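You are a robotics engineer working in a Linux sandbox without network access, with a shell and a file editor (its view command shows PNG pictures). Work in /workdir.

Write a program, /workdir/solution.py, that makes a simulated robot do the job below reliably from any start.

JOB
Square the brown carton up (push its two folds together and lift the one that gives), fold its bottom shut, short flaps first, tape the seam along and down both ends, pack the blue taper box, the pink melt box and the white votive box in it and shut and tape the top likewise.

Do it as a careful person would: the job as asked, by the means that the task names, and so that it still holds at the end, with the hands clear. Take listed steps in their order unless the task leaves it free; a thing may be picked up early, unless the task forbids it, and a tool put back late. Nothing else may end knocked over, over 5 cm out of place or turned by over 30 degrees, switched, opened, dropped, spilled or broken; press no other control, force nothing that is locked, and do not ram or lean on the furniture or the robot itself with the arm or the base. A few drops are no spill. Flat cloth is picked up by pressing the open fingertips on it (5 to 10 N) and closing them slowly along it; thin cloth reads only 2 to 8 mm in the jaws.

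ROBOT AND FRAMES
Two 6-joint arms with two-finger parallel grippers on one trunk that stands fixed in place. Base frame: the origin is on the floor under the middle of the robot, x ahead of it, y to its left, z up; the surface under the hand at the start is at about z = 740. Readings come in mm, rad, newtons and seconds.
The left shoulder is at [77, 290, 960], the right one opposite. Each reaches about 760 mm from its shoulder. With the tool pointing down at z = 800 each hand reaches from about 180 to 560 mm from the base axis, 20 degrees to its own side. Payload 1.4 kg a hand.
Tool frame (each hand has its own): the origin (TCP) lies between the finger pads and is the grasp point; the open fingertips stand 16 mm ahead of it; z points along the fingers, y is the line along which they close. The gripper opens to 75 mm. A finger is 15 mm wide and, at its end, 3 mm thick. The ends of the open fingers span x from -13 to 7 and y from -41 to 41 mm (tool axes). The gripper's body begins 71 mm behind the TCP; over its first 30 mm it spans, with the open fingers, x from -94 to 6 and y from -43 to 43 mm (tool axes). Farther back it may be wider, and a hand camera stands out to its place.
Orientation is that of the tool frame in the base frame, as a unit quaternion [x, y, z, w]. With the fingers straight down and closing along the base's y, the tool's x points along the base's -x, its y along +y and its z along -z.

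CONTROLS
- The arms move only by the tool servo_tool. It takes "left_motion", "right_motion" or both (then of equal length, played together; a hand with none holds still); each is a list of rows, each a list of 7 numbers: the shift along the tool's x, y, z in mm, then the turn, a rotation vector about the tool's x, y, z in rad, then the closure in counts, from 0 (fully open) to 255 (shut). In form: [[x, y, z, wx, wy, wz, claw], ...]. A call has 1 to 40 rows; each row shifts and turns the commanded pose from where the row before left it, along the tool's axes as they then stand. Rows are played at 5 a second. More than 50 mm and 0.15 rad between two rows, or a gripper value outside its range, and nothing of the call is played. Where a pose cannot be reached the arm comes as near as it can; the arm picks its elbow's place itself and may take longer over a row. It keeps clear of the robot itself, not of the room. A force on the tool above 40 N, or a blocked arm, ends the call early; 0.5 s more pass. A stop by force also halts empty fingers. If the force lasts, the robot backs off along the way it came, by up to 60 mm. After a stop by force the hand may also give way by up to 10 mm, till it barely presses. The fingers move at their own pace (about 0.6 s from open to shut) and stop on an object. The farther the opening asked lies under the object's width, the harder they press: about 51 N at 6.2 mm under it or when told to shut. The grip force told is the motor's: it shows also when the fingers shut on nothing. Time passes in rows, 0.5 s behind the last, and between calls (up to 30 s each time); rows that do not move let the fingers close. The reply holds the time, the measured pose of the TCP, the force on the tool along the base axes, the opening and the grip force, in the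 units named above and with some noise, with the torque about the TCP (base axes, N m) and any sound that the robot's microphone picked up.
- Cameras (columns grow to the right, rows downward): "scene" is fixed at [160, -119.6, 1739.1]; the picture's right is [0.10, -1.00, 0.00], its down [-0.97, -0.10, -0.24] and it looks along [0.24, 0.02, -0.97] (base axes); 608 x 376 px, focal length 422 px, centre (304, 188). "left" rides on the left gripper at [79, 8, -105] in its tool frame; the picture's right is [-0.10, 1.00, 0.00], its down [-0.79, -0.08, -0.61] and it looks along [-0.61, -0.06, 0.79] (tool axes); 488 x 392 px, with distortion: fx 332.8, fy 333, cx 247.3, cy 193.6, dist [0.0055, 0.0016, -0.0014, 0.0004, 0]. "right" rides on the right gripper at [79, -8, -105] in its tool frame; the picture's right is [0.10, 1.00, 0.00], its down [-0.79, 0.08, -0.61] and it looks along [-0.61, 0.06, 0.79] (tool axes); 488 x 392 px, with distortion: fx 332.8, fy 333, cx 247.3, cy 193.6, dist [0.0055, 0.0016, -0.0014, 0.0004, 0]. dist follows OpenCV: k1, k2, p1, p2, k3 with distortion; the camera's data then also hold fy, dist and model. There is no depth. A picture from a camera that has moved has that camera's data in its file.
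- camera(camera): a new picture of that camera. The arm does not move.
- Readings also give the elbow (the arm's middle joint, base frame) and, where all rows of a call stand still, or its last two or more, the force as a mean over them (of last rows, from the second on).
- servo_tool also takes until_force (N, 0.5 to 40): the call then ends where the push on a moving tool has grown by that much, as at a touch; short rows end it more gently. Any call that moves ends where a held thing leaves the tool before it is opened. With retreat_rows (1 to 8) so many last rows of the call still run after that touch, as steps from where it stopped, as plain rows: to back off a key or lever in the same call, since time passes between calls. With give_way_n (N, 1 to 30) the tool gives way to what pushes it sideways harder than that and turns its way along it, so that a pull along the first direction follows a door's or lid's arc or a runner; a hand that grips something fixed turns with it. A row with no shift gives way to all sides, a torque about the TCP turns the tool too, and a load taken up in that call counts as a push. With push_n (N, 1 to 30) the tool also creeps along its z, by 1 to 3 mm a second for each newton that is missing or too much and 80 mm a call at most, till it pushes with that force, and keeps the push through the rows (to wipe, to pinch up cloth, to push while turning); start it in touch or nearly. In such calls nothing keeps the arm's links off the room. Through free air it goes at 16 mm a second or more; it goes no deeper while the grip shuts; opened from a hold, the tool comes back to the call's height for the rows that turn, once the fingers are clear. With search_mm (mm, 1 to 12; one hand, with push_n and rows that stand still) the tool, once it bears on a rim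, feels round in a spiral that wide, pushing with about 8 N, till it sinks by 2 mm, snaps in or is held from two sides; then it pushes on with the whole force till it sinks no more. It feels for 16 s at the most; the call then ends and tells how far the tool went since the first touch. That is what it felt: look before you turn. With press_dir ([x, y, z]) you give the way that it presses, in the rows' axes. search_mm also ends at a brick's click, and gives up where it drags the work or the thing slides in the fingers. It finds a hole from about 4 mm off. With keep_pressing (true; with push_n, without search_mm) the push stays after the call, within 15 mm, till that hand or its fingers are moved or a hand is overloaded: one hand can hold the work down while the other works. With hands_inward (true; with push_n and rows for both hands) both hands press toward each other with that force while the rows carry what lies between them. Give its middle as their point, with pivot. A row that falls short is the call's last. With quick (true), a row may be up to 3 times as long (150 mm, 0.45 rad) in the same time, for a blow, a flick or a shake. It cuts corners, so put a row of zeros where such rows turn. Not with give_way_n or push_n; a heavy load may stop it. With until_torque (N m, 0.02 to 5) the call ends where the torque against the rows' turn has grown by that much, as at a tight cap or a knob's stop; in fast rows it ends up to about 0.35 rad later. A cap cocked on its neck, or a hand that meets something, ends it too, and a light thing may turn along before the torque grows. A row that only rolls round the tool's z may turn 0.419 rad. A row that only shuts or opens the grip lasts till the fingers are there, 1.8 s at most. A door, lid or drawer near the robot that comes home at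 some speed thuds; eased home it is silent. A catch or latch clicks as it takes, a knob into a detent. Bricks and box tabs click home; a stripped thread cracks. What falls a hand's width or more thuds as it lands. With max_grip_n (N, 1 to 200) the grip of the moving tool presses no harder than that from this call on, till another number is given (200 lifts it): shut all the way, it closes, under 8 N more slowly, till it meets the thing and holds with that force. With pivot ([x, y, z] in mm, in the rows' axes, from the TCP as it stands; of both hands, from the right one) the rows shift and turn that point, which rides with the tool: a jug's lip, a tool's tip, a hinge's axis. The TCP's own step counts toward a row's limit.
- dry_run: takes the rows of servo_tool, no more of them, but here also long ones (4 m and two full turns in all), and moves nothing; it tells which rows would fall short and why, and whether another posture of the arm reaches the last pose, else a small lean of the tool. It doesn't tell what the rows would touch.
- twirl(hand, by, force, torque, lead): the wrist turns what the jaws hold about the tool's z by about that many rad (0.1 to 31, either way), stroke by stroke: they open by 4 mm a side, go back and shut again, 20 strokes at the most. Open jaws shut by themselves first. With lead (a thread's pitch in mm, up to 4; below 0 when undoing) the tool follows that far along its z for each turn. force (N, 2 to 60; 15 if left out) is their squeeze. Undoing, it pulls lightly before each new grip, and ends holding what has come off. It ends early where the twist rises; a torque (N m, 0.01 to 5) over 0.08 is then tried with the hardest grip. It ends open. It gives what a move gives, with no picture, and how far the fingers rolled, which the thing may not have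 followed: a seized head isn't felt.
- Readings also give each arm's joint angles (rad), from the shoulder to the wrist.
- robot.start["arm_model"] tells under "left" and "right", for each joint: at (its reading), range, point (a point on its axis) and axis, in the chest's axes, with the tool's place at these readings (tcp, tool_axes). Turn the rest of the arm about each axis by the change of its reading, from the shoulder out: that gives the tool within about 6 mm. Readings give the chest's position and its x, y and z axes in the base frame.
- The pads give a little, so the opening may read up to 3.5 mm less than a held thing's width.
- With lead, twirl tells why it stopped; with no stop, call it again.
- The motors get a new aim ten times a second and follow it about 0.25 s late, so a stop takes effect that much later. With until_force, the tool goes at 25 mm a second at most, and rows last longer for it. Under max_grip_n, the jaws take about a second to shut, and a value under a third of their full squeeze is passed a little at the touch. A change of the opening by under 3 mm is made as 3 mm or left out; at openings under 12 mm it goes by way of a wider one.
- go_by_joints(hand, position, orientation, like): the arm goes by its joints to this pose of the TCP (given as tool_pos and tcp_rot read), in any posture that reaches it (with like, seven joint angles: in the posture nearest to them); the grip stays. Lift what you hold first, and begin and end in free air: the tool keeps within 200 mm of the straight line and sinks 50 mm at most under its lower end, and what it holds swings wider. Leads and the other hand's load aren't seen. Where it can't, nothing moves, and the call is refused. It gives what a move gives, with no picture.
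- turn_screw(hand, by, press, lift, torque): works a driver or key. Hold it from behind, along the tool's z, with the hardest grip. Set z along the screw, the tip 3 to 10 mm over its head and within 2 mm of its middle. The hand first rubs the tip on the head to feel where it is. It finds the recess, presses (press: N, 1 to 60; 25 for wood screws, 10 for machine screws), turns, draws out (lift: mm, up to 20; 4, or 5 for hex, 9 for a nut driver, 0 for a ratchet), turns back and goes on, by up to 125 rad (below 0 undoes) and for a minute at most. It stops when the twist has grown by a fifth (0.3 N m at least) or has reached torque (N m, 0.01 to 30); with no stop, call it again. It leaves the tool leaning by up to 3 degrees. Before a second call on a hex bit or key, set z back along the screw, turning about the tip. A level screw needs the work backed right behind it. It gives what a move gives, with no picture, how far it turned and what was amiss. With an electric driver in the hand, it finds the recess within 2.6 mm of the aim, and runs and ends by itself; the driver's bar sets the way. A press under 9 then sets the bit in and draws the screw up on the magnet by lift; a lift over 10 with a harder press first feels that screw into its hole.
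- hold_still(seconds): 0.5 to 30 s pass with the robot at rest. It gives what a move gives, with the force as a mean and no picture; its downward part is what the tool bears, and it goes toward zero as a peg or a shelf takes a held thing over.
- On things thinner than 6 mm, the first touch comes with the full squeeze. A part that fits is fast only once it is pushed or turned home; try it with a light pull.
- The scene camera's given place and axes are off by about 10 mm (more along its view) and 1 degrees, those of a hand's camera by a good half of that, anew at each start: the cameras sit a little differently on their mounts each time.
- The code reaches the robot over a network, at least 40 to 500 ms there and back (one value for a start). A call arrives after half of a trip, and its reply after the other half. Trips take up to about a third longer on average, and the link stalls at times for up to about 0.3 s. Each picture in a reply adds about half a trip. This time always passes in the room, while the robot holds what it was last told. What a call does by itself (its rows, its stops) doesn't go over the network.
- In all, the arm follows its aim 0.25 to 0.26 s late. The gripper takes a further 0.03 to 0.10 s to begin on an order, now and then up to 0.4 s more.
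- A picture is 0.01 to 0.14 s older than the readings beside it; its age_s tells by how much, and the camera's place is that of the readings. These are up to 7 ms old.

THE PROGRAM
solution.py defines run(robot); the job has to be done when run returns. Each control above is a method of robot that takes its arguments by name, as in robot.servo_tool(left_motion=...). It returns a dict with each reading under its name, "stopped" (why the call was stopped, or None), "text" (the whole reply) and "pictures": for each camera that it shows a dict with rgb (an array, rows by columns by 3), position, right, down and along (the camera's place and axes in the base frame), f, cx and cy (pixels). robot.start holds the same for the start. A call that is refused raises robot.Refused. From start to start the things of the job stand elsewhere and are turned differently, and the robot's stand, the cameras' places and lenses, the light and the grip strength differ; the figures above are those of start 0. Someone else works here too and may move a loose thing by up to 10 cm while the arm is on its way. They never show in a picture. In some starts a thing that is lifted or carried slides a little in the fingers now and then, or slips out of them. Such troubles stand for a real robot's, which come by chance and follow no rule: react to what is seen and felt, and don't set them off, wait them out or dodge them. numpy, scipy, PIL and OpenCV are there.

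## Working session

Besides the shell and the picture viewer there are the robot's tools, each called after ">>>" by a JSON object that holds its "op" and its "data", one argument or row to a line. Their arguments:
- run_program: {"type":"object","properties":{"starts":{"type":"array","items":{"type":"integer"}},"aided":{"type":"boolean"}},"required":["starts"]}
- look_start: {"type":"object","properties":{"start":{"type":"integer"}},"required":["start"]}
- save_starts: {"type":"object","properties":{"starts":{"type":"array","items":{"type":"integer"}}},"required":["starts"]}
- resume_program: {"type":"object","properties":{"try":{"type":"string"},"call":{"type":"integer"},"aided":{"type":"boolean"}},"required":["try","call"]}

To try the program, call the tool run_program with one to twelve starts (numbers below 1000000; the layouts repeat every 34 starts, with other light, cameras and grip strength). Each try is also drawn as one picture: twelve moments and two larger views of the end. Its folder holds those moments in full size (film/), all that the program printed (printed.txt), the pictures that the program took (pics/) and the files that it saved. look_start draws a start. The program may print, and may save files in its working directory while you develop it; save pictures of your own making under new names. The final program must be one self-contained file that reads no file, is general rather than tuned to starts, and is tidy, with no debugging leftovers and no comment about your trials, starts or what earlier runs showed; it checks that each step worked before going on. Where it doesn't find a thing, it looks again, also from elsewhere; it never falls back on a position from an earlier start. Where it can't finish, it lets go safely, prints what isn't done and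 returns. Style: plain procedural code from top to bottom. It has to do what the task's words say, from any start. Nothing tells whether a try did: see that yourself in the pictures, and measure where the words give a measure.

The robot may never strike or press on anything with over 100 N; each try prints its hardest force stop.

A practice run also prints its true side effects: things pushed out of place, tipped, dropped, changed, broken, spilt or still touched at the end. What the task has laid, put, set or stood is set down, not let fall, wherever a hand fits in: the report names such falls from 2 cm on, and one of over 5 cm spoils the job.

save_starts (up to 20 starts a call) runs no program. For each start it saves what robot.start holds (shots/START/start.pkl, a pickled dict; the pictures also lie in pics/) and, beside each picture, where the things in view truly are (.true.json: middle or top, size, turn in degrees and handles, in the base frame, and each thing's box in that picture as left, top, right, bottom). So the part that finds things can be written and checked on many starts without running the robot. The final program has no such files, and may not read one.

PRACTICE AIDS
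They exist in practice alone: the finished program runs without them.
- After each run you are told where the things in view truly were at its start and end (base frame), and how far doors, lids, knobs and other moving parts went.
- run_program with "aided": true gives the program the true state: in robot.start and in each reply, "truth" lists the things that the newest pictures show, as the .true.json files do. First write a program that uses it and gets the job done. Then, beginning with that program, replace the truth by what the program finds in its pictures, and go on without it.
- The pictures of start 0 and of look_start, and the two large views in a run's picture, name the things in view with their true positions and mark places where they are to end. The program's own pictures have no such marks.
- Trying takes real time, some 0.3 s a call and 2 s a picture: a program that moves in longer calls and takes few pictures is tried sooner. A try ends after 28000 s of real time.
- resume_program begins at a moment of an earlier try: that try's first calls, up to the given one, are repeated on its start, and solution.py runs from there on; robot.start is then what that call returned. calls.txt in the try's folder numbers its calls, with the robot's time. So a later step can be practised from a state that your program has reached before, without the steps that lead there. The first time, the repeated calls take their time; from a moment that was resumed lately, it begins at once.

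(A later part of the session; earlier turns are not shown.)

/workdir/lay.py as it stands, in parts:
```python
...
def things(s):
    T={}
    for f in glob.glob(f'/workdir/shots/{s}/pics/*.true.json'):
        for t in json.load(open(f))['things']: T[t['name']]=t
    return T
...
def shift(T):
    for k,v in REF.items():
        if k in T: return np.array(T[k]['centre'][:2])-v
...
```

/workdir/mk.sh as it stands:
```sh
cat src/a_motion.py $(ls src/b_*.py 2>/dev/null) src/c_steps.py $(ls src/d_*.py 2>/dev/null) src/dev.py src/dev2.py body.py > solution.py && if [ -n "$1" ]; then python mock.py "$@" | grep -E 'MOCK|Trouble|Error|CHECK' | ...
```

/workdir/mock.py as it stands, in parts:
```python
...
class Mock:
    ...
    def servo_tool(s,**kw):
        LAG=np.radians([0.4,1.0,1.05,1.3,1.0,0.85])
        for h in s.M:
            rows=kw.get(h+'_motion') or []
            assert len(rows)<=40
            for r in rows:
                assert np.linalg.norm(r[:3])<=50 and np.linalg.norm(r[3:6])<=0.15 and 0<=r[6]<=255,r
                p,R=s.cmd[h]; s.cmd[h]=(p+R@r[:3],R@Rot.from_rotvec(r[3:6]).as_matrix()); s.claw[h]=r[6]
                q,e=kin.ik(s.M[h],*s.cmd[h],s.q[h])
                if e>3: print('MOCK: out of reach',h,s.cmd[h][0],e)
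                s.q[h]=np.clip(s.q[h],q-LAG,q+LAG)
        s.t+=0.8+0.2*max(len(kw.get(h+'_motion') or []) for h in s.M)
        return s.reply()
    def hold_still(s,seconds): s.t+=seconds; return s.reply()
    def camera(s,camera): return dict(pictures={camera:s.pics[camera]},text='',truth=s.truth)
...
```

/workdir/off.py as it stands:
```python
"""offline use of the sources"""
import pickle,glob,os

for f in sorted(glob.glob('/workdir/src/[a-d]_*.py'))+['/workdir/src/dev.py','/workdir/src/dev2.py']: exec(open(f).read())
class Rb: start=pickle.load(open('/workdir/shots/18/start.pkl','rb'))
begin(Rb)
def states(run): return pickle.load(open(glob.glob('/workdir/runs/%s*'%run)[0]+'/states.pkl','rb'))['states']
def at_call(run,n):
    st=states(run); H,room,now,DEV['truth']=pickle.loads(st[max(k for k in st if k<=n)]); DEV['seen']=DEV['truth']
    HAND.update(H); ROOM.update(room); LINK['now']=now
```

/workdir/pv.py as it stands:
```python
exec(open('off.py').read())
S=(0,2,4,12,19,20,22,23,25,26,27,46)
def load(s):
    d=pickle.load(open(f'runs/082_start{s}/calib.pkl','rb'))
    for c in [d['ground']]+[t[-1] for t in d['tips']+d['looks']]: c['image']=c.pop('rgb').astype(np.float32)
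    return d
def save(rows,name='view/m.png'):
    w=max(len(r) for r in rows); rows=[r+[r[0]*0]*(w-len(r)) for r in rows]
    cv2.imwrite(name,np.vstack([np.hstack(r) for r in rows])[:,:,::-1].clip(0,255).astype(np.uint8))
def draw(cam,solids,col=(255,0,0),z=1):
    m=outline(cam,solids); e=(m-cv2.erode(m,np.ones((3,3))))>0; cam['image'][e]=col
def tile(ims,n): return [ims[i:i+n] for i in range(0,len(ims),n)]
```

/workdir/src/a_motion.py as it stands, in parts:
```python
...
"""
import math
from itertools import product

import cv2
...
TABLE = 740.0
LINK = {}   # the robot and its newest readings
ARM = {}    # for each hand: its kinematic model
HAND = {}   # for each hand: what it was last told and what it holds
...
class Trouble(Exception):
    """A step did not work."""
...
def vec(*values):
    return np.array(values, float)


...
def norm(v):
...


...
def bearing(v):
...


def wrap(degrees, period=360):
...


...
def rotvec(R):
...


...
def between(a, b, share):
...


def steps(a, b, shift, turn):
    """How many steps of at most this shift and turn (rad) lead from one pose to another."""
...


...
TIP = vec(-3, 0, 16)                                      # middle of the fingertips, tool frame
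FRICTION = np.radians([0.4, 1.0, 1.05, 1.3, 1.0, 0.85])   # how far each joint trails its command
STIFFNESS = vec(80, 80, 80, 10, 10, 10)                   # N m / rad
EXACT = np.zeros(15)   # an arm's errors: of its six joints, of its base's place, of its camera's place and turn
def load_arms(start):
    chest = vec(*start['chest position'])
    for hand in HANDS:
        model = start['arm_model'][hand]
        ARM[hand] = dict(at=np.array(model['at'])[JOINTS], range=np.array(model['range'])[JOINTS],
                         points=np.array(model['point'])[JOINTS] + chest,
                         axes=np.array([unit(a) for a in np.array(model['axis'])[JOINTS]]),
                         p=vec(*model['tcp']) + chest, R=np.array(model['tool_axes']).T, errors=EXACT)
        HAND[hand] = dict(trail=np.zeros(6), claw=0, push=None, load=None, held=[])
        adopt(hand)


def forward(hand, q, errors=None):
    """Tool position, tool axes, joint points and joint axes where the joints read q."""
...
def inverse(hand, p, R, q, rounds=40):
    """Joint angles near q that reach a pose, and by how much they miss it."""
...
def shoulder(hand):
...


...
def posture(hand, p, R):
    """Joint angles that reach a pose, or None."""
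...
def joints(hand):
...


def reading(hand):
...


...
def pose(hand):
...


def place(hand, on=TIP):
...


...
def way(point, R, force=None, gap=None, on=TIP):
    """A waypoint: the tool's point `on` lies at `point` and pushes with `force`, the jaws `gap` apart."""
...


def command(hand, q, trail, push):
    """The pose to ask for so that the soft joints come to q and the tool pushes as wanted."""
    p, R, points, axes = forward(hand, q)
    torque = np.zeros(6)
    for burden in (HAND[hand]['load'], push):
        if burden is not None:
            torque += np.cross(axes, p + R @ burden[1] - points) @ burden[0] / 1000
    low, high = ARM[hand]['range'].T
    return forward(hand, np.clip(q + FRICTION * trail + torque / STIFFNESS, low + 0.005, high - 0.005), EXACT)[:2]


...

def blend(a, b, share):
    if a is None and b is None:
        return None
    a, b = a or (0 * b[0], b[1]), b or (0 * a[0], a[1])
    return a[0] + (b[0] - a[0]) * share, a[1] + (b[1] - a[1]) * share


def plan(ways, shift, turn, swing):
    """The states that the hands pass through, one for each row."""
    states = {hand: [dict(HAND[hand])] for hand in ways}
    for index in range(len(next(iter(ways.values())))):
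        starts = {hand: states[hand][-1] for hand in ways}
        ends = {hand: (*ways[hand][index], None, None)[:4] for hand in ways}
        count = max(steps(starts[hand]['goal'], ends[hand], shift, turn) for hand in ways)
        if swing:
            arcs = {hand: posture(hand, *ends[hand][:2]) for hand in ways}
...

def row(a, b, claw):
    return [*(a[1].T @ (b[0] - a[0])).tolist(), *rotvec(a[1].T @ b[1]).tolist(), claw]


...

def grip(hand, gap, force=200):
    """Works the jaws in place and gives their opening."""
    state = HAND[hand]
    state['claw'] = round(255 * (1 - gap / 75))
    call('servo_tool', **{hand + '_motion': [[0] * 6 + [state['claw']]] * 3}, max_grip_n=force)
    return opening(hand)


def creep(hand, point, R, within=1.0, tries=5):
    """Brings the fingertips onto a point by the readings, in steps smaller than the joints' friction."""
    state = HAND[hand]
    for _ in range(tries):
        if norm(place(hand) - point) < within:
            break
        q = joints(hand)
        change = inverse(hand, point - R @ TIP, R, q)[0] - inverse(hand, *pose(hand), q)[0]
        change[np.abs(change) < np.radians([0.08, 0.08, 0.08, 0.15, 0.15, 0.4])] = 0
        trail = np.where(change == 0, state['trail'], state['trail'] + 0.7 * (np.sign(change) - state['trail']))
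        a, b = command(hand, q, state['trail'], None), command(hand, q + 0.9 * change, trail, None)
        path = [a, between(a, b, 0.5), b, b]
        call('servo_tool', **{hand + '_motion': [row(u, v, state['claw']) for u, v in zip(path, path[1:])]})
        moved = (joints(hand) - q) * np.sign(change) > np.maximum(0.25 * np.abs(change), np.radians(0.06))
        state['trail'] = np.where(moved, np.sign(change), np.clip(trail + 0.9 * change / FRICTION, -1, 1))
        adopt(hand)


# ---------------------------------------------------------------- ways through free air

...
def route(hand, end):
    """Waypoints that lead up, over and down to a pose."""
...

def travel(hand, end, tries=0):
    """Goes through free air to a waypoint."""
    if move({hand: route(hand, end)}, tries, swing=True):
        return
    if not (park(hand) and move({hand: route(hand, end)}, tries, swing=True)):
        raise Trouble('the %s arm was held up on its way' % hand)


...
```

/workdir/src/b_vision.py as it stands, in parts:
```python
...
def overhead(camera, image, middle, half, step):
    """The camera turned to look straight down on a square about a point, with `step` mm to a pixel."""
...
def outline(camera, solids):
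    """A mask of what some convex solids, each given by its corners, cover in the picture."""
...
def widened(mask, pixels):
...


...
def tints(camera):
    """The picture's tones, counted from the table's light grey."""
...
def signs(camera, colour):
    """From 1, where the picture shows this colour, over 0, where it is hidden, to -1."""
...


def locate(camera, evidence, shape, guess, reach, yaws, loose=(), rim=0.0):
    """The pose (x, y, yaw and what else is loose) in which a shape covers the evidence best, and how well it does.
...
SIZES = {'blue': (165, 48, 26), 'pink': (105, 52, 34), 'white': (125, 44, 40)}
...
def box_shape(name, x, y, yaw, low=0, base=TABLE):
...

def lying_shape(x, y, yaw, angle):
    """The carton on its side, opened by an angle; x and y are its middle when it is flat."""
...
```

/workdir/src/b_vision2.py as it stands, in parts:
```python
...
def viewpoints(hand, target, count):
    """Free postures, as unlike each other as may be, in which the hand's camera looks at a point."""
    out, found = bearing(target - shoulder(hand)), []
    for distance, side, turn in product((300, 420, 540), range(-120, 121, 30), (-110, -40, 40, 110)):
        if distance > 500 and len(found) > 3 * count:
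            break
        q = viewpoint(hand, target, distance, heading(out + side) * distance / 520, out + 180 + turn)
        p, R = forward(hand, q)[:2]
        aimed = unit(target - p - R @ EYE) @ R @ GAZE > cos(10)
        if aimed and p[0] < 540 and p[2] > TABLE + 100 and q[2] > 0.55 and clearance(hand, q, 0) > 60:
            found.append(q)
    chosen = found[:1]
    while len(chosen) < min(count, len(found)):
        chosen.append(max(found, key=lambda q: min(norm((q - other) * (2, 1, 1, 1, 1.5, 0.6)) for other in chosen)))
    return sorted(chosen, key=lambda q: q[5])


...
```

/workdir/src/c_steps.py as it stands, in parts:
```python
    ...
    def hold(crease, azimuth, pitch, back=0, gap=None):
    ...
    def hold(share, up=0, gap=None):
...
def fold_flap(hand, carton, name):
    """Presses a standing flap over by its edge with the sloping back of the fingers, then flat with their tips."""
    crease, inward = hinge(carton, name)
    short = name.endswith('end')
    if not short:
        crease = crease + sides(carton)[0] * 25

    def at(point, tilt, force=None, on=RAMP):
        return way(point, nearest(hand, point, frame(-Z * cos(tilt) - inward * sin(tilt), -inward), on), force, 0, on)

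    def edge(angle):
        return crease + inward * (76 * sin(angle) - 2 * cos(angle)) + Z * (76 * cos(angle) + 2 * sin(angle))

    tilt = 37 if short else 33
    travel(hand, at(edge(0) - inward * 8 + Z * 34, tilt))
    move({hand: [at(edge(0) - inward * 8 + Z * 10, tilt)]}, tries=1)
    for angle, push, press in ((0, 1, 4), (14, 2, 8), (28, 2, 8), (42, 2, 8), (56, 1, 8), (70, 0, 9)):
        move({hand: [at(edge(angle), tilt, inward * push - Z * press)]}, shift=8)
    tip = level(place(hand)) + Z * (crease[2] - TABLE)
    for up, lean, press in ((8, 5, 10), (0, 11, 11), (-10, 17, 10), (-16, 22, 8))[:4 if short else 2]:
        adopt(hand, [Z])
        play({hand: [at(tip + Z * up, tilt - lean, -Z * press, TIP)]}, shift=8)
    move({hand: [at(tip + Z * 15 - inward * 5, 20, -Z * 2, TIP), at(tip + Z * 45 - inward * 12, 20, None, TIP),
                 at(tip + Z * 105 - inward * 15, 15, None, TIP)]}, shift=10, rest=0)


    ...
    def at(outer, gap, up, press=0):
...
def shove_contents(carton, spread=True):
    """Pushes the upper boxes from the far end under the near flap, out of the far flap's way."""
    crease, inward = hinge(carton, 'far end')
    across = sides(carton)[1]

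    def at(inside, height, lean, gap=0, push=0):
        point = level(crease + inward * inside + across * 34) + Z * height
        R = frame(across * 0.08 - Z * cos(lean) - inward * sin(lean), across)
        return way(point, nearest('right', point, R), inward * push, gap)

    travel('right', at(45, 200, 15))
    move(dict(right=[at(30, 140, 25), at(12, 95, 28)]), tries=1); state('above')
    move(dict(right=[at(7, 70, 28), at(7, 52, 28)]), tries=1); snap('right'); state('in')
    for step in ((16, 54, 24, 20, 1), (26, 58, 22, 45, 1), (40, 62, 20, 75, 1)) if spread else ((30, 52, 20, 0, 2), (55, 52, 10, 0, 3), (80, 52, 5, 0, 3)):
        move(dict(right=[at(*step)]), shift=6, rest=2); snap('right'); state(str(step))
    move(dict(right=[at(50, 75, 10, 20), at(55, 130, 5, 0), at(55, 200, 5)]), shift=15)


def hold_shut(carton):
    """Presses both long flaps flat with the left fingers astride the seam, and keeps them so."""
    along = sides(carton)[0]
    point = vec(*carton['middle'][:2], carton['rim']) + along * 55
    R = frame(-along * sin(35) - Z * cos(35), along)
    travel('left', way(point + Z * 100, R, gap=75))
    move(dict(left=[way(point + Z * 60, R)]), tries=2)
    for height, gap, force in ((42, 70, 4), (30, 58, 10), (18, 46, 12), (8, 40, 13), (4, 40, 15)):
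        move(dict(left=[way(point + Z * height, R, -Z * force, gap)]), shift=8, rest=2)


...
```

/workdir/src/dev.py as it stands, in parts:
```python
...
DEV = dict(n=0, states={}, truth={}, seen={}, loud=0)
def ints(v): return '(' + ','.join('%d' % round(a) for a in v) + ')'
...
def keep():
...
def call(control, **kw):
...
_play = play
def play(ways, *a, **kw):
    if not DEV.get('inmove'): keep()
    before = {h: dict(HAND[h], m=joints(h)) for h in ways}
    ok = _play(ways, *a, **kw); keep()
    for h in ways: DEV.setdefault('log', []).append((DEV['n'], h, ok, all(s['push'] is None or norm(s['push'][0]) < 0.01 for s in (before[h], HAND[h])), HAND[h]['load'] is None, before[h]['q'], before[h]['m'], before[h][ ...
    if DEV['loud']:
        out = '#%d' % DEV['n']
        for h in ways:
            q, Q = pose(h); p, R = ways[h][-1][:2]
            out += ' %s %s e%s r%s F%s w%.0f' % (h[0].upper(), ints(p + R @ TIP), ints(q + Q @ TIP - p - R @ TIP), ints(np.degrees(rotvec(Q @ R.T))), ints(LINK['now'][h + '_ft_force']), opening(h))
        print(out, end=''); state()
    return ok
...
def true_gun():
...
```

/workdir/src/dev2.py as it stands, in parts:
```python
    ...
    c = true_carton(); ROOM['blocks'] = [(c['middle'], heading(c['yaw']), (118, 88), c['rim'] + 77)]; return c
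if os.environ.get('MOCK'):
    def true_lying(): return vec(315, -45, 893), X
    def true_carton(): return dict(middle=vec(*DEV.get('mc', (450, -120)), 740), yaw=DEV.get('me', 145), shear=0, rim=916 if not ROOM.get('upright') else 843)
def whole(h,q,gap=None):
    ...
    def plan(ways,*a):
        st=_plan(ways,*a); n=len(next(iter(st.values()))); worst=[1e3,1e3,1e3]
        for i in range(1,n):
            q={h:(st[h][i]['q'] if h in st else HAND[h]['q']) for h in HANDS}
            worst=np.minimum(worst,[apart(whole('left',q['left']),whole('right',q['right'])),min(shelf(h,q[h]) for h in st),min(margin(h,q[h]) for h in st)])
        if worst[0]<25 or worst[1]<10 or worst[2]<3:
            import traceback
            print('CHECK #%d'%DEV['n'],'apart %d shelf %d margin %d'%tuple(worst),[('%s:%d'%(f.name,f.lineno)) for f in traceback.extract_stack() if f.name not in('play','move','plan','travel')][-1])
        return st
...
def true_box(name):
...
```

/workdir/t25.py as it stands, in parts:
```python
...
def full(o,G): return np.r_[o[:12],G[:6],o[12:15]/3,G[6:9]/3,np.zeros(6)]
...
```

View /workdir/view/m.png

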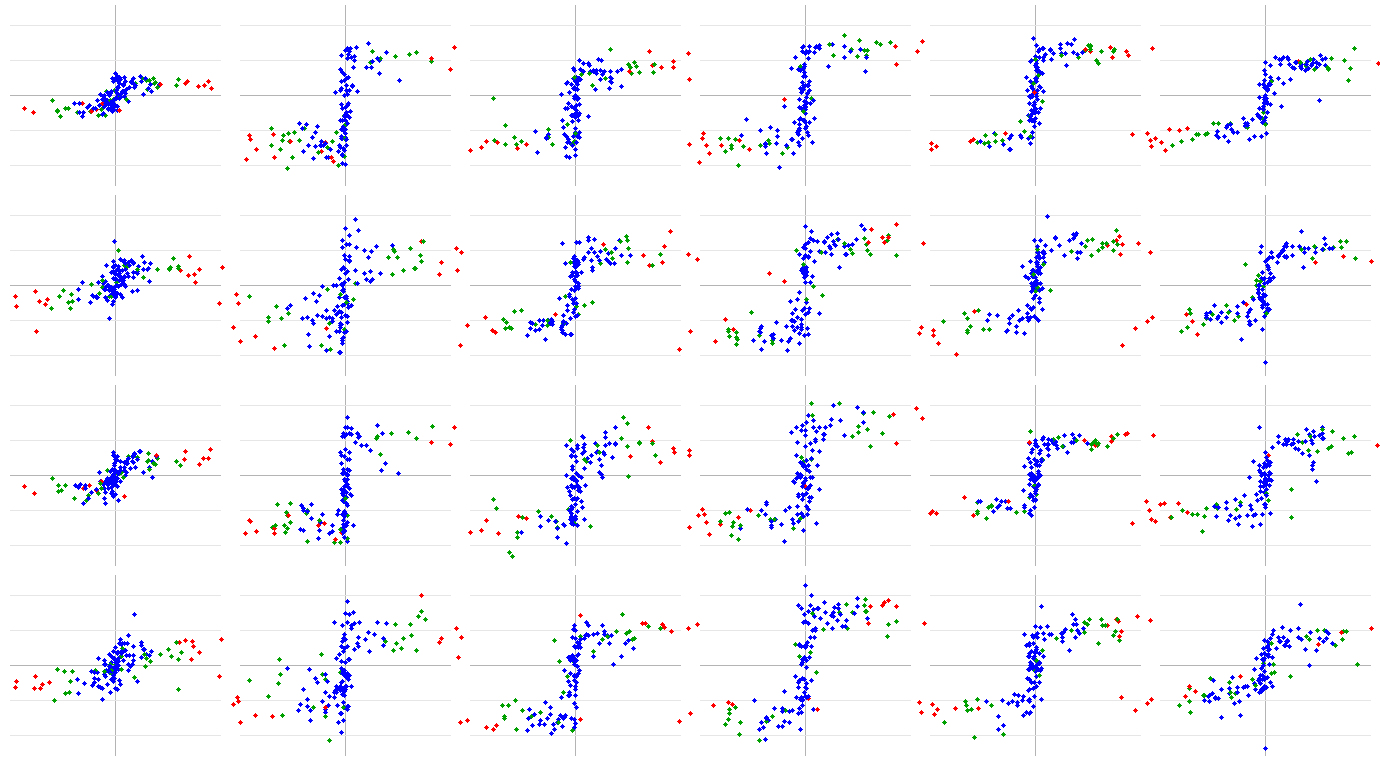

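```bash
cd /workdir && cat > t29.py <<'E'
exec(open('off.py').read())
D=pickle.load(open('view/lag.pkl','rb')); img=np.full((4*190,6*230,3),255,np.uint8)
for r,((s,h),(K,QC,QM)) in enumerate(D.items()):
    lag=np.degrees(QC-QM); dq=np.degrees(np.diff(QM,axis=0,prepend=QM[:1]))
    for j in range(6):
        x0,y0=j*230+10,r*190+95; cv2.line(img,(x0,y0),(x0+210,y0),(180,)*3)
        for t in (-2,-1,1,2): cv2.line(img,(x0,y0-t*35),(x0+210,y0-t*35),(230,)*3)
        for i,k in enumerate(K):
            if i%20==0: pass
            if k==25: cv2.line(img,(x0+int(i*1.3),y0-90),(x0+int(i*1.3),y0+90),(240,220,220))
            if abs(dq[i,j])>.25: cv2.circle(img,(x0+int(i*1.3),int(y0-35*lag[i,j])),2,(0,0,255) if dq[i,j]>0 else (255,0,0),-1)
cv2.imwrite('view/m.png',img)
E
python t29.py
```

```text
(no output)
```

View /workdir/view/m.png

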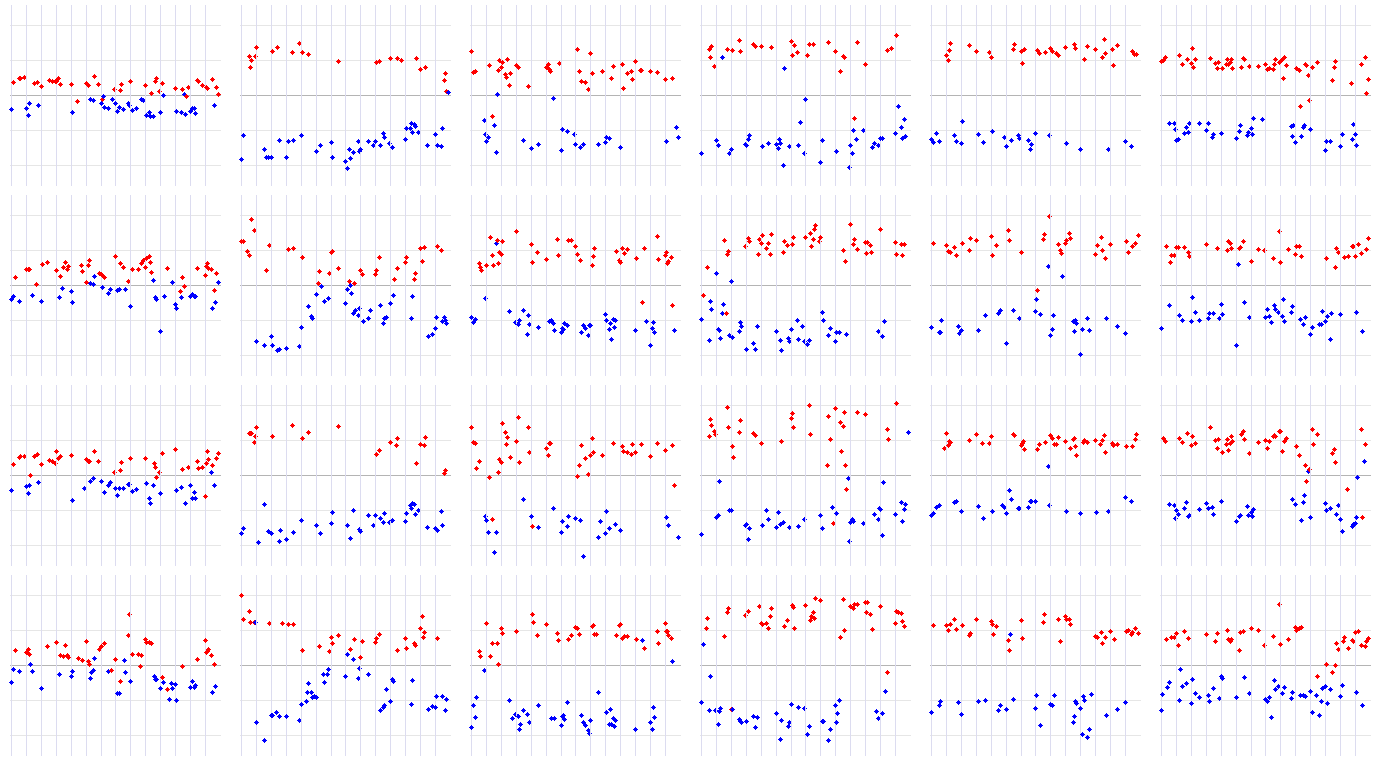

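```bash
cd /workdir && grep -A8 "def gravity" t21.py; cat > t30.py <<'E'
exec(open('off.py').read())
np.set_printoptions(precision=2)
D=pickle.load(open('view/lag.pkl','rb'))
def lever(h,q):
    p,R,pts,ax=forward(h,q); M=[(1,(pts[1]+pts[2])/2,1.3),(2,(pts[2]+pts[3])/2,1.0),(3,pts[4],.45),(4,p+R@vec(-44,0,-150),.4),(5,p+R@vec(-30,0,-100),.7)]
    return np.array([sum(np.cross(ax[j],c-pts[j])[2]*m*9.81e-3 for k,c,m in M if k>=j) for j in range(6)])
for (s,h),(K,QC,QM) in D.items():
    ARM.update(pickle.load(open(f'runs/086_start{s}/lag.pkl','rb'))[1])
    lag=np.degrees(QC-QM); dq=np.degrees(np.diff(QM,axis=0,prepend=QM[:1])); G=np.array([lever(h,q) for q in QM]); out=[]; RES=np.full(lag.shape,np.nan)
    for j in range(6):
        m=abs(dq[:,j])>.4; sg=np.sign(dq[m,j]); g=G[m,j]; A=np.column_stack([sg,sg*abs(g),g])
        x=least_squares(lambda x: np.r_[A@x-lag[m,j],x[1:]*.1],np.zeros(3),loss='soft_l1',f_scale=.2).x; r=lag[m,j]-A@x; RES[m,j]=r
        out.append('%s g%.1f..%.1f r%.2f'%(x,g.min(),g.max(),1.48*np.median(abs(r))))
    print(s,h,*out,sep=' | ')
    print('   corr 2-3,3-4,2-4,1-5,1-6',[round(float(np.ma.corrcoef(np.ma.masked_invalid(RES[:,a]),np.ma.masked_invalid(RES[:,b]))[0,1]),2) for a,b in ((1,2),(2,3),(1,3),(0,4),(0,5))])
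E
python t30.py
```

```text
12 | left | [0.35 0.   0.  ] g0.0..0.0 r0.14 | [0.75 0.08 0.03] g-10.0..-2.2 r0.20 | [0.69 0.05 0.05] g-6.2..-4.1 r0.22 | [1.2  0.21 0.04] g-1.3..-0.2 r0.24 | [ 1.25  0.3  -0.27] g-0.2..0.4 r0.15 | [ 0.95 -0.35  3.91] g-0.1..0.0 r0.15
   corr 2-3,3-4,2-4,1-5,1-6 [-0.57, -0.64, 0.13, 0.67, 0.62]
12 | right | [0.41 0.   0.  ] g0.0..0.0 r0.17 | [0.4  0.13 0.05] g-11.4..1.2 r0.24 | [0.31 0.11 0.02] g-6.5..-4.8 r0.23 | [0.85 0.42 0.11] g-1.5..0.1 r0.24 | [1.13 0.06 0.28] g-0.3..0.2 r0.24 | [ 0.98 -0.4  -0.19] g-0.1..0.1 r0.21
   corr 2-3,3-4,2-4,1-5,1-6 [-0.31, -0.44, 0.32, 0.57, 0.7]
5 | left | [0.41 0.   0.  ] g0.0..0.0 r0.17 | [0.7  0.08 0.03] g-10.0..-2.3 r0.24 | [ 1.41 -0.06  0.06] g-6.2..-4.1 r0.31 | [ 1.25  0.14 -0.11] g-1.3..-0.2 r0.33 | [ 0.95 -0.13  0.1 ] g-0.1..0.4 r0.17 | [ 1.02 -2.74  3.69] g-0.1..0.0 r0.26
   corr 2-3,3-4,2-4,1-5,1-6 [-0.32, -0.32, -0.11, 0.55, 0.67]
5 | right | [0.38 0.   0.  ] g0.0..0.0 r0.28 | [0.41 0.13 0.03] g-11.4..1.2 r0.19 | [-0.3   0.25  0.05] g-6.5..-4.8 r0.25 | [1.19 0.3  0.01] g-1.5..-0.0 r0.29 | [ 1.03  0.67 -0.1 ] g-0.3..0.2 r0.24 | [0.74 1.43 0.41] g-0.1..0.1 r0.24
   corr 2-3,3-4,2-4,1-5,1-6 [-0.2, -0.54, -0.08, 0.85, 0.84]
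```

```bash
cd /workdir && cat > t31.py <<'E'
exec(open('t30.py').read().split('for (s,h)')[0])
A0=vec(.39,.5,.45,1.1,1.1,.93); B0=vec(0,.11,.10,.25,.25,0); C0=vec(0,.035,.045,0,0,0)
for (s,h),(K,QC,QM) in D.items():
    ARM.update(pickle.load(open(f'runs/086_start{s}/lag.pkl','rb'))[1])
    keep_=[i for i,k in enumerate(K) if k!='wait']; K=[K[i] for i in keep_]; QC=QC[keep_]; QM=QM[keep_]; E=[]
    for i in range(1,len(K)):
        g=lever(h,QM[i]); f=np.radians(A0+B0*abs(g)); c=QC[i]-np.radians(C0*g); q=np.clip(QM[i-1],c-f,c+f)
        a,b=forward(h,QM[i]),forward(h,q); E.append(np.r_[a[0]-b[0],np.degrees(rotvec(a[1]@b[1].T)),K[i]])
    E=np.array(E); print(s,h,'mean',E.mean(0)[:6],'sd',E.std(0)[:6],'big',E[E[:,6]>3].std(0)[:3],'max',abs(E).max(0)[:3],'auto',[round(np.corrcoef(E[1:,j],E[:-1,j])[0,1],2) for j in range(3)])
print(E[40:70])
E
python t31.py
```

```text
12 left mean [-0.16 -0.01 -0.19 -0.01  0.02  0.04] sd [0.78 0.89 1.28 0.18 0.24 0.17] big [0.93 0.76 1.56] max [3.62 2.71 6.13] auto [np.float64(0.05), np.float64(-0.08), np.float64(0.08)]
12 right mean [ 0.2  -0.26  0.27 -0.03  0.   -0.02] sd [1.01 0.84 1.31 0.13 0.3  0.19] big [1.39 0.7  1.48] max [4.46 2.27 4.69] auto [np.float64(0.22), np.float64(-0.02), np.float64(0.04)]
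5 left mean [-0.03  0.07 -0.2   0.01 -0.02  0.05] sd [1.04 0.99 1.43 0.2  0.28 0.18] big [1.29 0.91 1.67] max [3.79 2.57 4.12] auto [np.float64(0.03), np.float64(0.13), np.float64(0.14)]
5 right mean [-0.11 -0.05  0.07 -0.03 -0.02 -0.02] sd [0.96 1.06 1.54 0.17 0.3  0.22] big [1.09 1.17 1.63] max [2.48 2.7  4.46] auto [np.float64(0.2), np.float64(0.24), np.float64(0.27)]
[[ 1.14 -0.4   2.96 -0.31 -0.41  0.48 25.  ]
 [ 2.08 -1.3   2.   -0.21 -0.24  0.29  5.  ]
 [ 1.3  -0.23  3.3  -0.2  -0.66 -0.11  0.7 ]
 [ 0.39  0.04  0.91 -0.04 -0.07  0.08  0.7 ]
 [-0.08  0.05  1.22 -0.11 -0.25  0.1   0.7 ]
 [-1.57  0.54  1.62 -0.04 -0.13 -0.07  5.  ]
 [ 0.19  0.05  0.24  0.1  -0.04 -0.24  0.7 ]
 [ 1.01 -0.01  0.87  0.05 -0.35 -0.2   0.7 ]
 [-0.17  1.   -0.65  0.    0.16  0.18  0.7 ]
 [ 0.44  0.19 -0.6  -0.01  0.01  0.06  0.7 ]
 [ 1.64 -1.42  1.05 -0.09  0.01 -0.38 25.  ]
 [ 0.29  0.04  0.73 -0.13 -0.21 -0.14  5.  ]
 [ 0.   -0.43 -0.91 -0.15  0.07 -0.46  1.5 ]
 [-2.17  0.52 -1.54  0.13  0.58  0.2   1.5 ]
 [-0.64 -0.49 -2.31  0.02  0.48 -0.07  1.5 ]
 [-1.15 -0.77 -2.29  0.05  0.16 -0.11  5.  ]
 [-0.62 -2.08 -1.71 -0.39  0.2  -0.09  1.5 ]
 [-0.29 -0.31  1.14 -0.01 -0.19  0.01  1.5 ]
 [-1.32  0.06 -0.25  0.07  0.07  0.01  1.5 ]
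 [-0.46 -0.01 -1.09 -0.04  0.28  0.09  1.5 ]
 [-1.92 -0.86 -2.42 -0.02  0.3   0.01 25.  ]
 [ 0.   -1.32 -1.17 -0.21 -0.09 -0.44  5.  ]
 [ 0.24  0.2  -0.12  0.08 -0.22  0.05  0.7 ]
 [-2.36 -1.32 -2.22  0.    0.58 -0.1   0.7 ]
 [ 1.58  0.16  1.54 -0.06 -0.37 -0.03  0.7 ]
 [ 0.25 -0.94  0.15  0.03 -0.08 -0.14  5.  ]
 [-0.1   0.1  -0.2   0.07  0.09  0.11  0.7 ]
 [ 0.59  1.59  1.08 -0.05 -0.26  0.12  0.7 ]
 [-0.23  0.35 -0.1   0.05  0.03 -0.07  0.7 ]
 [ 0.87  0.46  0.32  0.32 -0.14 -0.31  0.7 ]]
```

```bash
cd /workdir && cat > t32.py <<'E'
exec(open('t30.py').read().split('for (s,h)')[0])
def lever(h,q):
    p,R,pts,ax=forward(h,q); g=np.zeros(6)
    for k,c,w in ((2,(pts[1]+pts[2])/2,13),(3,(pts[2]+pts[3])/2,10),(6,p+R@vec(-35,0,-140),15)): g[:k]+=np.cross(ax,c-pts)[:k,2]*w/1000
    return g
data=[]
for (s,h),(K,QC,QM) in D.items():
    ARM.update(pickle.load(open(f'runs/086_start{s}/lag.pkl','rb'))[1]); k=[i for i,k in enumerate(K) if k!='wait']; QC=QC[k]; QM=QM[k]
    data.append((QC[1:],QM[:-1],QM[1:],np.array([lever(h,q) for q in QM[1:]])))
def res(x,d):
    c,q0,q1,g=d; f=(x[:6]+np.repeat(x[6:8],3)*abs(g))/STIFFNESS; c=c-x[8]*g/STIFFNESS
    return np.degrees(np.clip(q0,c-f,c+f)-q1)
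x=least_squares(lambda x: np.vstack([res(x,d) for d in data]).ravel(),np.r_[.55,.7,.6,.19,.19,.16,.15,.05,.05],loss='soft_l1',f_scale=.2).x
np.set_printoptions(precision=3); print(x); [print(res(x,d).std(0)) for d in data]
E
python t32.py
```

```text
[0.582 0.782 0.64  0.222 0.19  0.162 0.159 0.031 0.041]
[0.148 0.166 0.244 0.21  0.175 0.191]
[0.219 0.213 0.22  0.26  0.201 0.2  ]
[0.16  0.22  0.289 0.268 0.186 0.253]
[0.249 0.207 0.246 0.258 0.228 0.265]
```

```bash
cd /workdir && cp -r src old/src_0955 && python - <<'E'
s=open('src/a_motion.py').read()
a=s.index('FRICTION = '); b=s.index('EXACT = ')
s=s[:a]+'''STIFFNESS = vec(80, 80, 80, 10, 10, 10)                   # of the joints, N m / rad
FRICTION = vec(0.58, 0.78, 0.64, 0.22, 0.19, 0.16)        # of unloaded joints, N m
BINDING = vec(0.16, 0.16, 0.16, 0.03, 0.03, 0.03)         # share of a joint's load that adds to its friction
SAG = 0.04                                                # share of the arm's weight that the motors leave unborne
'''+s[b:]
s=s.replace('''        HAND[hand] = dict(trail=np.zeros(6), claw=0, push=None, load=None, held=[])
        adopt(hand)
''','''        HAND[hand] = dict(claw=0, load=None, held=[])
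        anchor(hand)
''')
a=s.index('def command('); b=s.index('def blend(')
s=s[:a]+'''def leads(hand, q, push):
    """How far the soft joints have to be led to bear their load and to push, and how much farther to move."""
    p, R, points, axes = forward(hand, q)
    weight, torque = np.zeros(6), np.zeros(6)
    for last, middle, force in ((2, points[1:3].mean(axis=0), 13), (3, points[2:4].mean(axis=0), 10),
                                (6, p + R @ vec(-35, 0, -140), 15)):
        weight[:last] += np.cross(axes, middle - points)[:last, 2] * force / 1000
    for burden in (HAND[hand]['load'], push):
        if burden is not None:
            torque += np.cross(axes, p + R @ burden[1] - points) @ burden[0] / 1000
    return (torque + SAG * weight) / STIFFNESS, (FRICTION + BINDING * np.abs(weight + torque)) / STIFFNESS


def anchor(hand):
    """Makes the pose that the arm reads its commanded pose, from which all later rows count."""
    q, p, R = reading(hand)
    with suppress(LINK['robot'].Refused):
        call('go_by_joints', hand=hand, position=p.tolist(), orientation=Rotation.from_matrix(R).as_quat().tolist(),
             like=LINK['now'][hand + '_joint angles'])
    HAND[hand].update(told=q, aim=(p, R), push=None)
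    adopt(hand)


def adopt(hand, normals=(), on=TIP):
    """Lets the next move start from where the hand has got to, so that it makes up what is missing.

    Along the normals of what the point `on` presses against, the goal stays, and so does the force.
    """
    state = HAND[hand]
    p, R = pose(hand)
    for normal in normals:
        p = p + normal * (normal @ (state['goal'][0] + state['goal'][1] @ on - p - R @ on))
    q = inverse(hand, p, R, joints(hand))[0]
    lead, friction = leads(hand, q, state['push'])
    trail = np.clip((state['told'] - q - lead) / friction, -1, 1)
    state.update(goal=(p, R), q=q, trail=trail, extra=state['told'] - q - lead - friction * trail)


'''+s[b:]
a=s.index('def plan('); b=s.index('def row(')
s=s[:a]+'''def advance(hand, last, goal, **changes):
    """The state in which the hand is at a goal near the last one."""
    q, miss = inverse(hand, *goal, last['q'])
    if miss > 20:
        raise Trouble('a pose is out of reach')
    state = dict(last, goal=goal, q=q, trail=np.clip(last['trail'] + (q - last['q']) / 0.002, -1, 1), **changes)
    lead, friction = leads(hand, q, state['push'])
    low, high = ARM[hand]['range'].T
    told = np.clip(q + lead + friction * state['trail'] + state['extra'], low + 0.005, high - 0.005)
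    return dict(state, told=told, aim=forward(hand, told, EXACT)[:2])


def plan(ways, shift, turn, swing, free):
    """The states that the hands pass through, one for each row."""
    states = {hand: [dict(HAND[hand])] for hand in ways}
    for index in range(len(next(iter(ways.values())))):
        starts = {hand: states[hand][-1] for hand in ways}
        ends = {hand: (*ways[hand][index], None, None)[:4] for hand in ways}
        count = max(steps(starts[hand]['goal'], ends[hand], shift, turn) for hand in ways)
        if swing:
            arcs = {hand: posture(hand, *ends[hand][:2]) for hand in ways}
            if any(q is None for q in arcs.values()):
                raise Trouble('a pose is out of reach')
            count = max(count, *(int(np.abs(arcs[hand] - starts[hand]['q']).max() / (1.3 * turn)) for hand in ways))
        for share in np.arange(1, count + 1) / count:
            news = {}
            for hand in ways:
                start, (_, _, claw, push) = starts[hand], ends[hand]
                if swing:
                    goal = forward(hand, start['q'] + (arcs[hand] - start['q']) * share)[:2]
                else:
                    goal = between(start['goal'], ends[hand], share)
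                news[hand] = advance(hand, states[hand][-1], goal, push=blend(start['push'], push, share),
                                     extra=start['extra'] * (1 - share * free), claw=start['claw'] if claw is None else claw)
            parts = max(steps(states[hand][-1]['aim'], news[hand]['aim'], 48, 0.145) for hand in ways)
            for hand, new in news.items():
                aim = states[hand][-1]['aim']
                states[hand] += [dict(new, aim=between(aim, new['aim'], (k + 1) / parts)) for k in range(parts)]
    return states


'''+s[b:]
a=s.index('def play('); b=s.index('def grip(')
s=s[:a]+'''def play(ways, shift=30, turn=0.11, rest=1, swing=False, free=False, **options):
    """Plays each hand's waypoints, in straight lines or (swing) by the joints. True if it got through."""
    states = plan(ways, shift, turn, swing, free)
    for hand in ways:
        states[hand] += states[hand][-1:] * rest
    for first in range(0, len(states[hand]) - 1, 40):
        parts = {hand: states[hand][first:first + 41] for hand in ways}
        rows = {hand + '_motion': [row(a['aim'], b['aim'], b['claw']) for a, b in zip(part, part[1:])]
                for hand, part in parts.items()}
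        reply = call('servo_tool', **rows, **options)
        for hand, part in parts.items():
            HAND[hand] = dict(part[-1])
        if reply['stopped'] or 'out of reach' in reply['text']:
            for hand in ways:
                anchor(hand)
            return False
    return True


def press_on(ways, **options):
    """Like play, but from where the hands are: what holds them up meets more force with every call."""
    for hand in ways:
        adopt(hand)
    return play(ways, **options)


def move(ways, **options):
    """Like play, but through free air: it drops the force that was built up before."""
    return press_on(ways, free=True, **options)


'''+s[b:]
a=s.index('def creep('); b=s.index('# ---------------------------------------------------------------- ways through')
s=s[:a]+s[b:]
s=s.replace("def travel(hand, end, tries=0):","def travel(hand, end):").replace("route(hand, end)}, tries, swing","route(hand, end)}, swing")
s=s.replace("import math\n","import math\nfrom contextlib import suppress\n")
open('src/a_motion.py','w').write(s)

import re
s=open('src/c_steps.py').read()
s=re.sub(r", tries=\d","",s)
s=s.replace("move({hand: [at(edge(angle), tilt, inward","press_on({hand: [at(edge(angle), tilt, inward")
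s=s.replace("        move(dict(left=[way(point + Z * height, R, -Z * force, gap)])","        press_on(dict(left=[way(point + Z * height, R, -Z * force, gap)])")
s=s.replace("        move(dict(right=[at(*step)]), shift=6, rest=2)","        press_on(dict(right=[at(*step)]), shift=6, rest=2)")
s=s.replace("        move(dict(right=[hold(0.5, 2), hold(1, 2)]), shift=15)","        move(dict(right=[hold(0.5, 2), hold(1, 2)]), shift=15)\n        press_on(dict(right=[hold(1, 2)]))")
open('src/c_steps.py','w').write(s)
s=open('src/b_vision2.py').read()
s=s.replace("q[2] > 0.55 and","q[2] > 0.55 and q[1] > -0.5 and")
open('src/b_vision2.py','w').write(s)
s=open('src/dev.py').read()
a=s.index("    before = {h:"); b=s.index("    if DEV['loud']")
s=s[:a]+"    ok = _play(ways, *a, **kw); keep()\n    if kw.get('free') and ok: DEV.setdefault('log', []).append((DEV['n'], [f.name for f in __import__('traceback').extract_stack() if f.name not in ('play', 'move', 'press_on', 'travel')][-1], {h: (place(h) - ways[h][-1][0] - ways[h][-1][1] @ TIP, HAND[h]['load'] is None) for h in ways}))\n"+s[b:]
open('src/dev.py','w').write(s)
s=open('src/dev2.py').read()
a=s.index("if os.environ.get('MOCK'):\n    _command")
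s=s[:a]+'''if os.environ.get('MOCK'):
    def leads(hand, q, push): return np.zeros(6), np.full(6, 1e-4)
'''
s=s.replace("('play','move','plan','travel')","('play','move','press_on','plan','travel')")
open('src/dev2.py','w').write(s)
s=open('mock.py').read()
s=s.replace("LAG=np.radians([0.4,1.0,1.05,1.3,1.0,0.85])","LAG=0").replace("    def hold_still","    def go_by_joints(s,hand,position,orientation,like): s.cmd[hand]=np.array(position),Rot.from_quat(orientation).as_matrix(); return s.reply()\n    def hold_still")
open('mock.py','w').write(s)
s=open('off.py').read()
s=s.replace("class Rb: start=pickle.load(open('/workdir/shots/18/start.pkl','rb'))","class Rb:\n    start=pickle.load(open('/workdir/shots/18/start.pkl','rb')); Refused=KeyError\n    def go_by_joints(**k): return dict(text='')")
open('off.py','w').write(s)
E
grep -n "move(" src/c_steps.py | grep -v "def " | wc -l
```

```text
44
```

```bash
cd /workdir && cat > t33.py <<'E'
exec(open('pv.py').read())
import lay
ims=[]
for s in (5,12,23,31,46,8):
    d=pickle.load(open(f'runs/085_start{s}/calib.pkl','rb')); cam=d['cameras'][-1]; cam['image']=np.float32(cam['image']); T=tints(cam)
    top=overhead(cam,cam['image'],vec(500,0,740),700,4); t=overhead(cam,cv2.blur(T,(3,3)),vec(500,0,740),700,4)['image']; seen=overhead(cam,cam['shown'],vec(500,0,740),700,4)['image']
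    m=(np.linalg.norm(t[...,1:],axis=-1)<0.06)&(t[...,0]>-0.45)&(t[...,0]<0.2)&(seen>0)
    a=np.rot90(top['image'])[70:270]; ims+=[a,np.rot90(np.dstack([m*255,m*255,m*155+100*seen]))[70:270]]
save(tile(ims,4))
E
python t33.py
```

```text
(no output)
```

View /workdir/view/m.png

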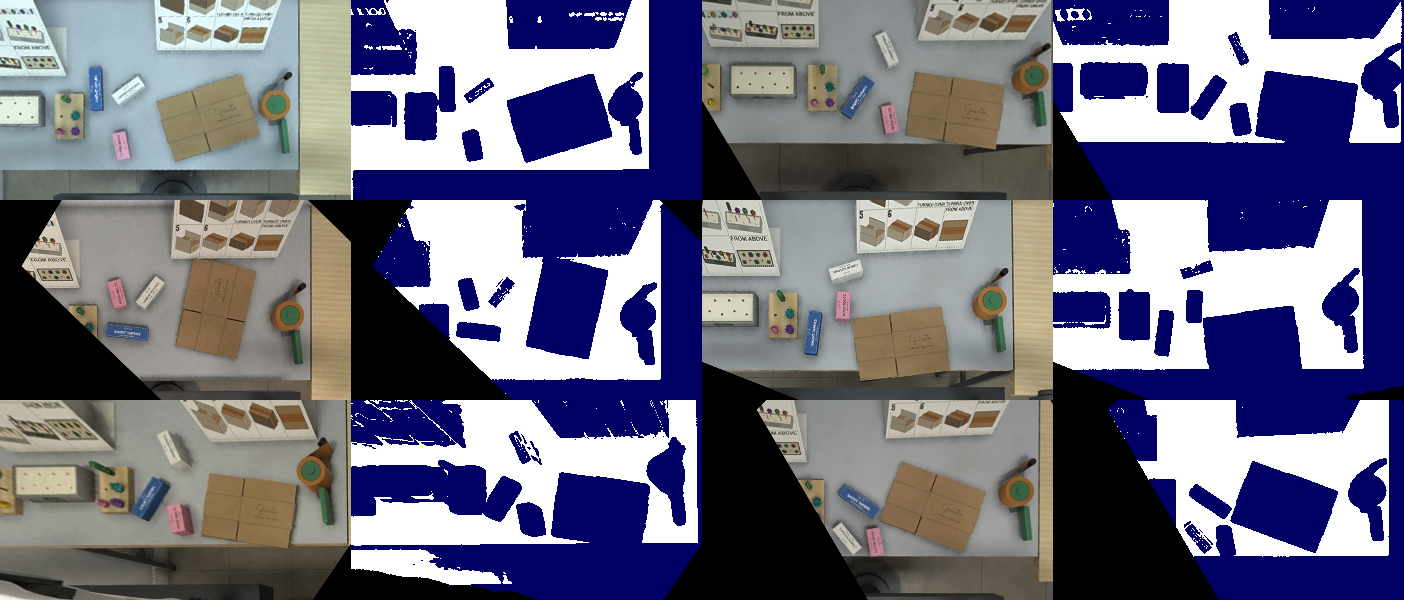

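```bash
cd /workdir && cat > src/b_vision3.py <<'E'


# ---------------------------------------------------------------- finding things

def find_flat(camera):
    guess = (480, -100, -90, 2)
    (x, y, yaw, angle), fit = locate(camera, signs(camera, 'card'), lying_shape, guess, 300, range(-90, 90, 6), (2,), 0.5)
    return dict(middle=vec(x, y, TABLE), yaw=yaw, open=2) if min(fit) > 0.3 else None


def find_box(camera, name, near=(500, 100), reach=400):
    """A box on the table; its yaw points toward the left arm."""
    shape = partial(box_shape, name, low=39 * (name == 'white'))
    (x, y, yaw), fit = locate(camera, signs(camera, name), shape, (*near[:2], 0), reach, range(0, 180, 10), (), 0.7)
    toward = bearing(shoulder('left') - vec(x, y, 0))
    DEV['fit'] = fit
    return dict(name=name, middle=vec(x, y, TABLE), yaw=toward + wrap(yaw - toward, 180)) if min(fit) > 0.25 else None


def find_gun(camera, near=(500, -300), reach=400):
    (x, y, yaw), fit = locate(camera, signs(camera, 'green'), gun_shape, (*near[:2], 0), reach, range(0, 360, 10), (), 0.5)
    DEV['fit'] = fit
    return dict(middle=vec(x, y, TABLE), yaw=wrap(yaw)) if min(fit) > 0.3 else None


def measure_table(camera, solids):
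    """The table's front edge, and where other things than these solids begin at the back and on the left."""
    tint = cv2.blur(camera['tint'], (3, 3))
    bare = (np.linalg.norm(tint[..., 1:], axis=-1) < 0.06) & (tint[..., 0] > -0.45) & (tint[..., 0] < 0.2)
    known = camera['shown'] * (1 - widened(outline(camera, solids), 5))
    ground = overhead(camera, np.float32((2 * bare - 1) * known), vec(500, 0, TABLE), 480, 4)['image']
    x, y = np.meshgrid(np.arange(20, 981, 4), np.arange(480, -481, -4))
    rise = np.minimum(ground[:, 3:], -ground[:, :-3]).clip(0).sum(axis=0)
    front = x[0, np.argmax(np.convolve(rise, (1, 2, 1), 'same') * (np.abs(x[0, :-3] - 310) < 150))] + 6
    taken = cv2.morphologyEx(np.uint8(ground < -0.5), cv2.MORPH_OPEN, np.ones((7, 7))) > 0
    back = x[taken & (x > front + 200) & (np.abs(y + 150) < 150)].min(initial=900)
    left = y[taken & (x > front + 60) & (x < front + 290) & (y > 0)].min(initial=480)
    return dict(front=front, back=back, left=left)
E
sed -i 's/^from itertools import product/from functools import partial\nfrom itertools import product/' src/a_motion.py
cat > t34.py <<'E'
exec(open('pv.py').read())
import lay
def test(s,cam,truth):
    cam['image']=np.float32(cam['image']); cam['tint']=tints(cam); cam['name']='scene'; cam.setdefault('shown',np.ones(cam['image'].shape[:2],np.uint8)); DEV['truth']=DEV['seen']=truth; d=lay.shift(lay.things(s%34))
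    f=find_flat(cam); g=find_gun(cam); out='%d'%s; t=true_gun(); solids=lying_shape(*f['middle'][:2],f['yaw'],2)
    if g: out+=' gun%s%s'%(ints([*(g['middle']-t[0]-t[1]@vec(-109,62,0))[:2],g['yaw']-bearing(t[1][:,0])]),ints(100*vec(*DEV['fit'])))
    for n in SIZES:
        b=find_box(cam,n); t=true_box(n); out+=' %s%s%s'%(n[0],b and ints([*(b['middle']-t['middle'])[:2],wrap(b['yaw']-t['yaw'],180)]),ints(100*vec(*DEV['fit'])))
        if b: solids+=box_shape(n,*b['middle'][:2],b['yaw'])
    m=measure_table(cam,solids); print(out,m['front']-215-d[0],m['back']-600-d[0],m['left']-259-d[1])
for s in (5,12,23,31,46,8):
    d=pickle.load(open(f'runs/085_start{s}/calib.pkl','rb')); test(s,d['cameras'][-1],d['truth'])
for s in S[:-3]:
    d=load(s); test(s,d['ground'],{**d['truth2'],**d['truth']})
E
python t34.py
```

```text
5 gun(1,0,1)(64,100) b(-3,3,0)(50,100) p(-4,3,1)(94,99) w(-4,2,0)(84,100) -23.0 78.0 5.0
12 gun(7,-5,0)(61,100) b(6,4,-1)(53,100) p(4,1,-1)(94,97) w(6,-1,0)(80,99) -11.0 18.0 1.0
23 gun(7,2,0)(65,100) b(0,1,0)(48,100) p(1,2,1)(96,100) w(-1,2,1)(85,100) -13.0 96.0 3.0
31 gun(2,1,0)(69,100) b(-4,6,0)(61,100) p(-3,6,-1)(95,100) w(-4,6,0)(87,99) -19.0 70.0 7.0
46 gun(4,5,1)(62,100) b(-4,4,1)(57,100) p(-3,3,2)(88,100) w(-3,8,1)(80,97) -19.0 22.0 5.0
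8 gun(4,-2,0)(64,100) b(0,1,0)(46,100) p(0,1,-1)(97,99) w(-2,1,0)(92,100) -17.0 80.0 3.0
0 gun(7,-2,1)(62,100) b(-12,-6,2)(49,100) p(-8,-7,2)(93,100) w(-11,-4,1)(81,100) -13.0 72.0 -7.0
2 gun(-1,-5,1)(66,100) b(-8,-4,0)(52,100) p(-8,-5,0)(92,99) w(-9,-5,0)(76,100) -25.0 52.0 -5.0
4 gun(6,4,-1)(70,100) b(5,10,0)(49,100) p(5,8,-1)(97,100) w(8,10,0)(89,100) -15.0 30.0 13.0
12 gun(38,-4,0)(61,100) b(32,6,0)(52,100) p(31,3,0)(94,97) w(36,2,0)(81,98) 13.0 50.0 5.0
19 gun(-14,-8,0)(65,100) b(-14,-11,0)(57,100) p(-14,-11,0)(94,100) w(-16,-13,-1)(82,100) -25.0 60.0 -9.0
20 gun(13,16,2)(56,100) b(5,6,0)(51,100) p(8,6,0)(91,99) w(4,7,1)(73,100) -7.0 18.0 3.0
22 gun(-2,34,3)(54,99) b(-7,12,1)(60,100) p(-7,11,1)(81,100) w(-8,8,1)(91,100) -23.0 -94.0 1.0
23 gun(4,-1,2)(63,100) b(-10,-7,0)(46,100) p(-10,-5,1)(95,100) w(-10,-3,1)(82,100) -17.0 84.0 -5.0
25 gun(16,2,0)(69,83) b(20,19,0)(71,100) p(18,17,1)(94,99) w(22,17,0)(84,100) 1.0 58.0 21.0
```

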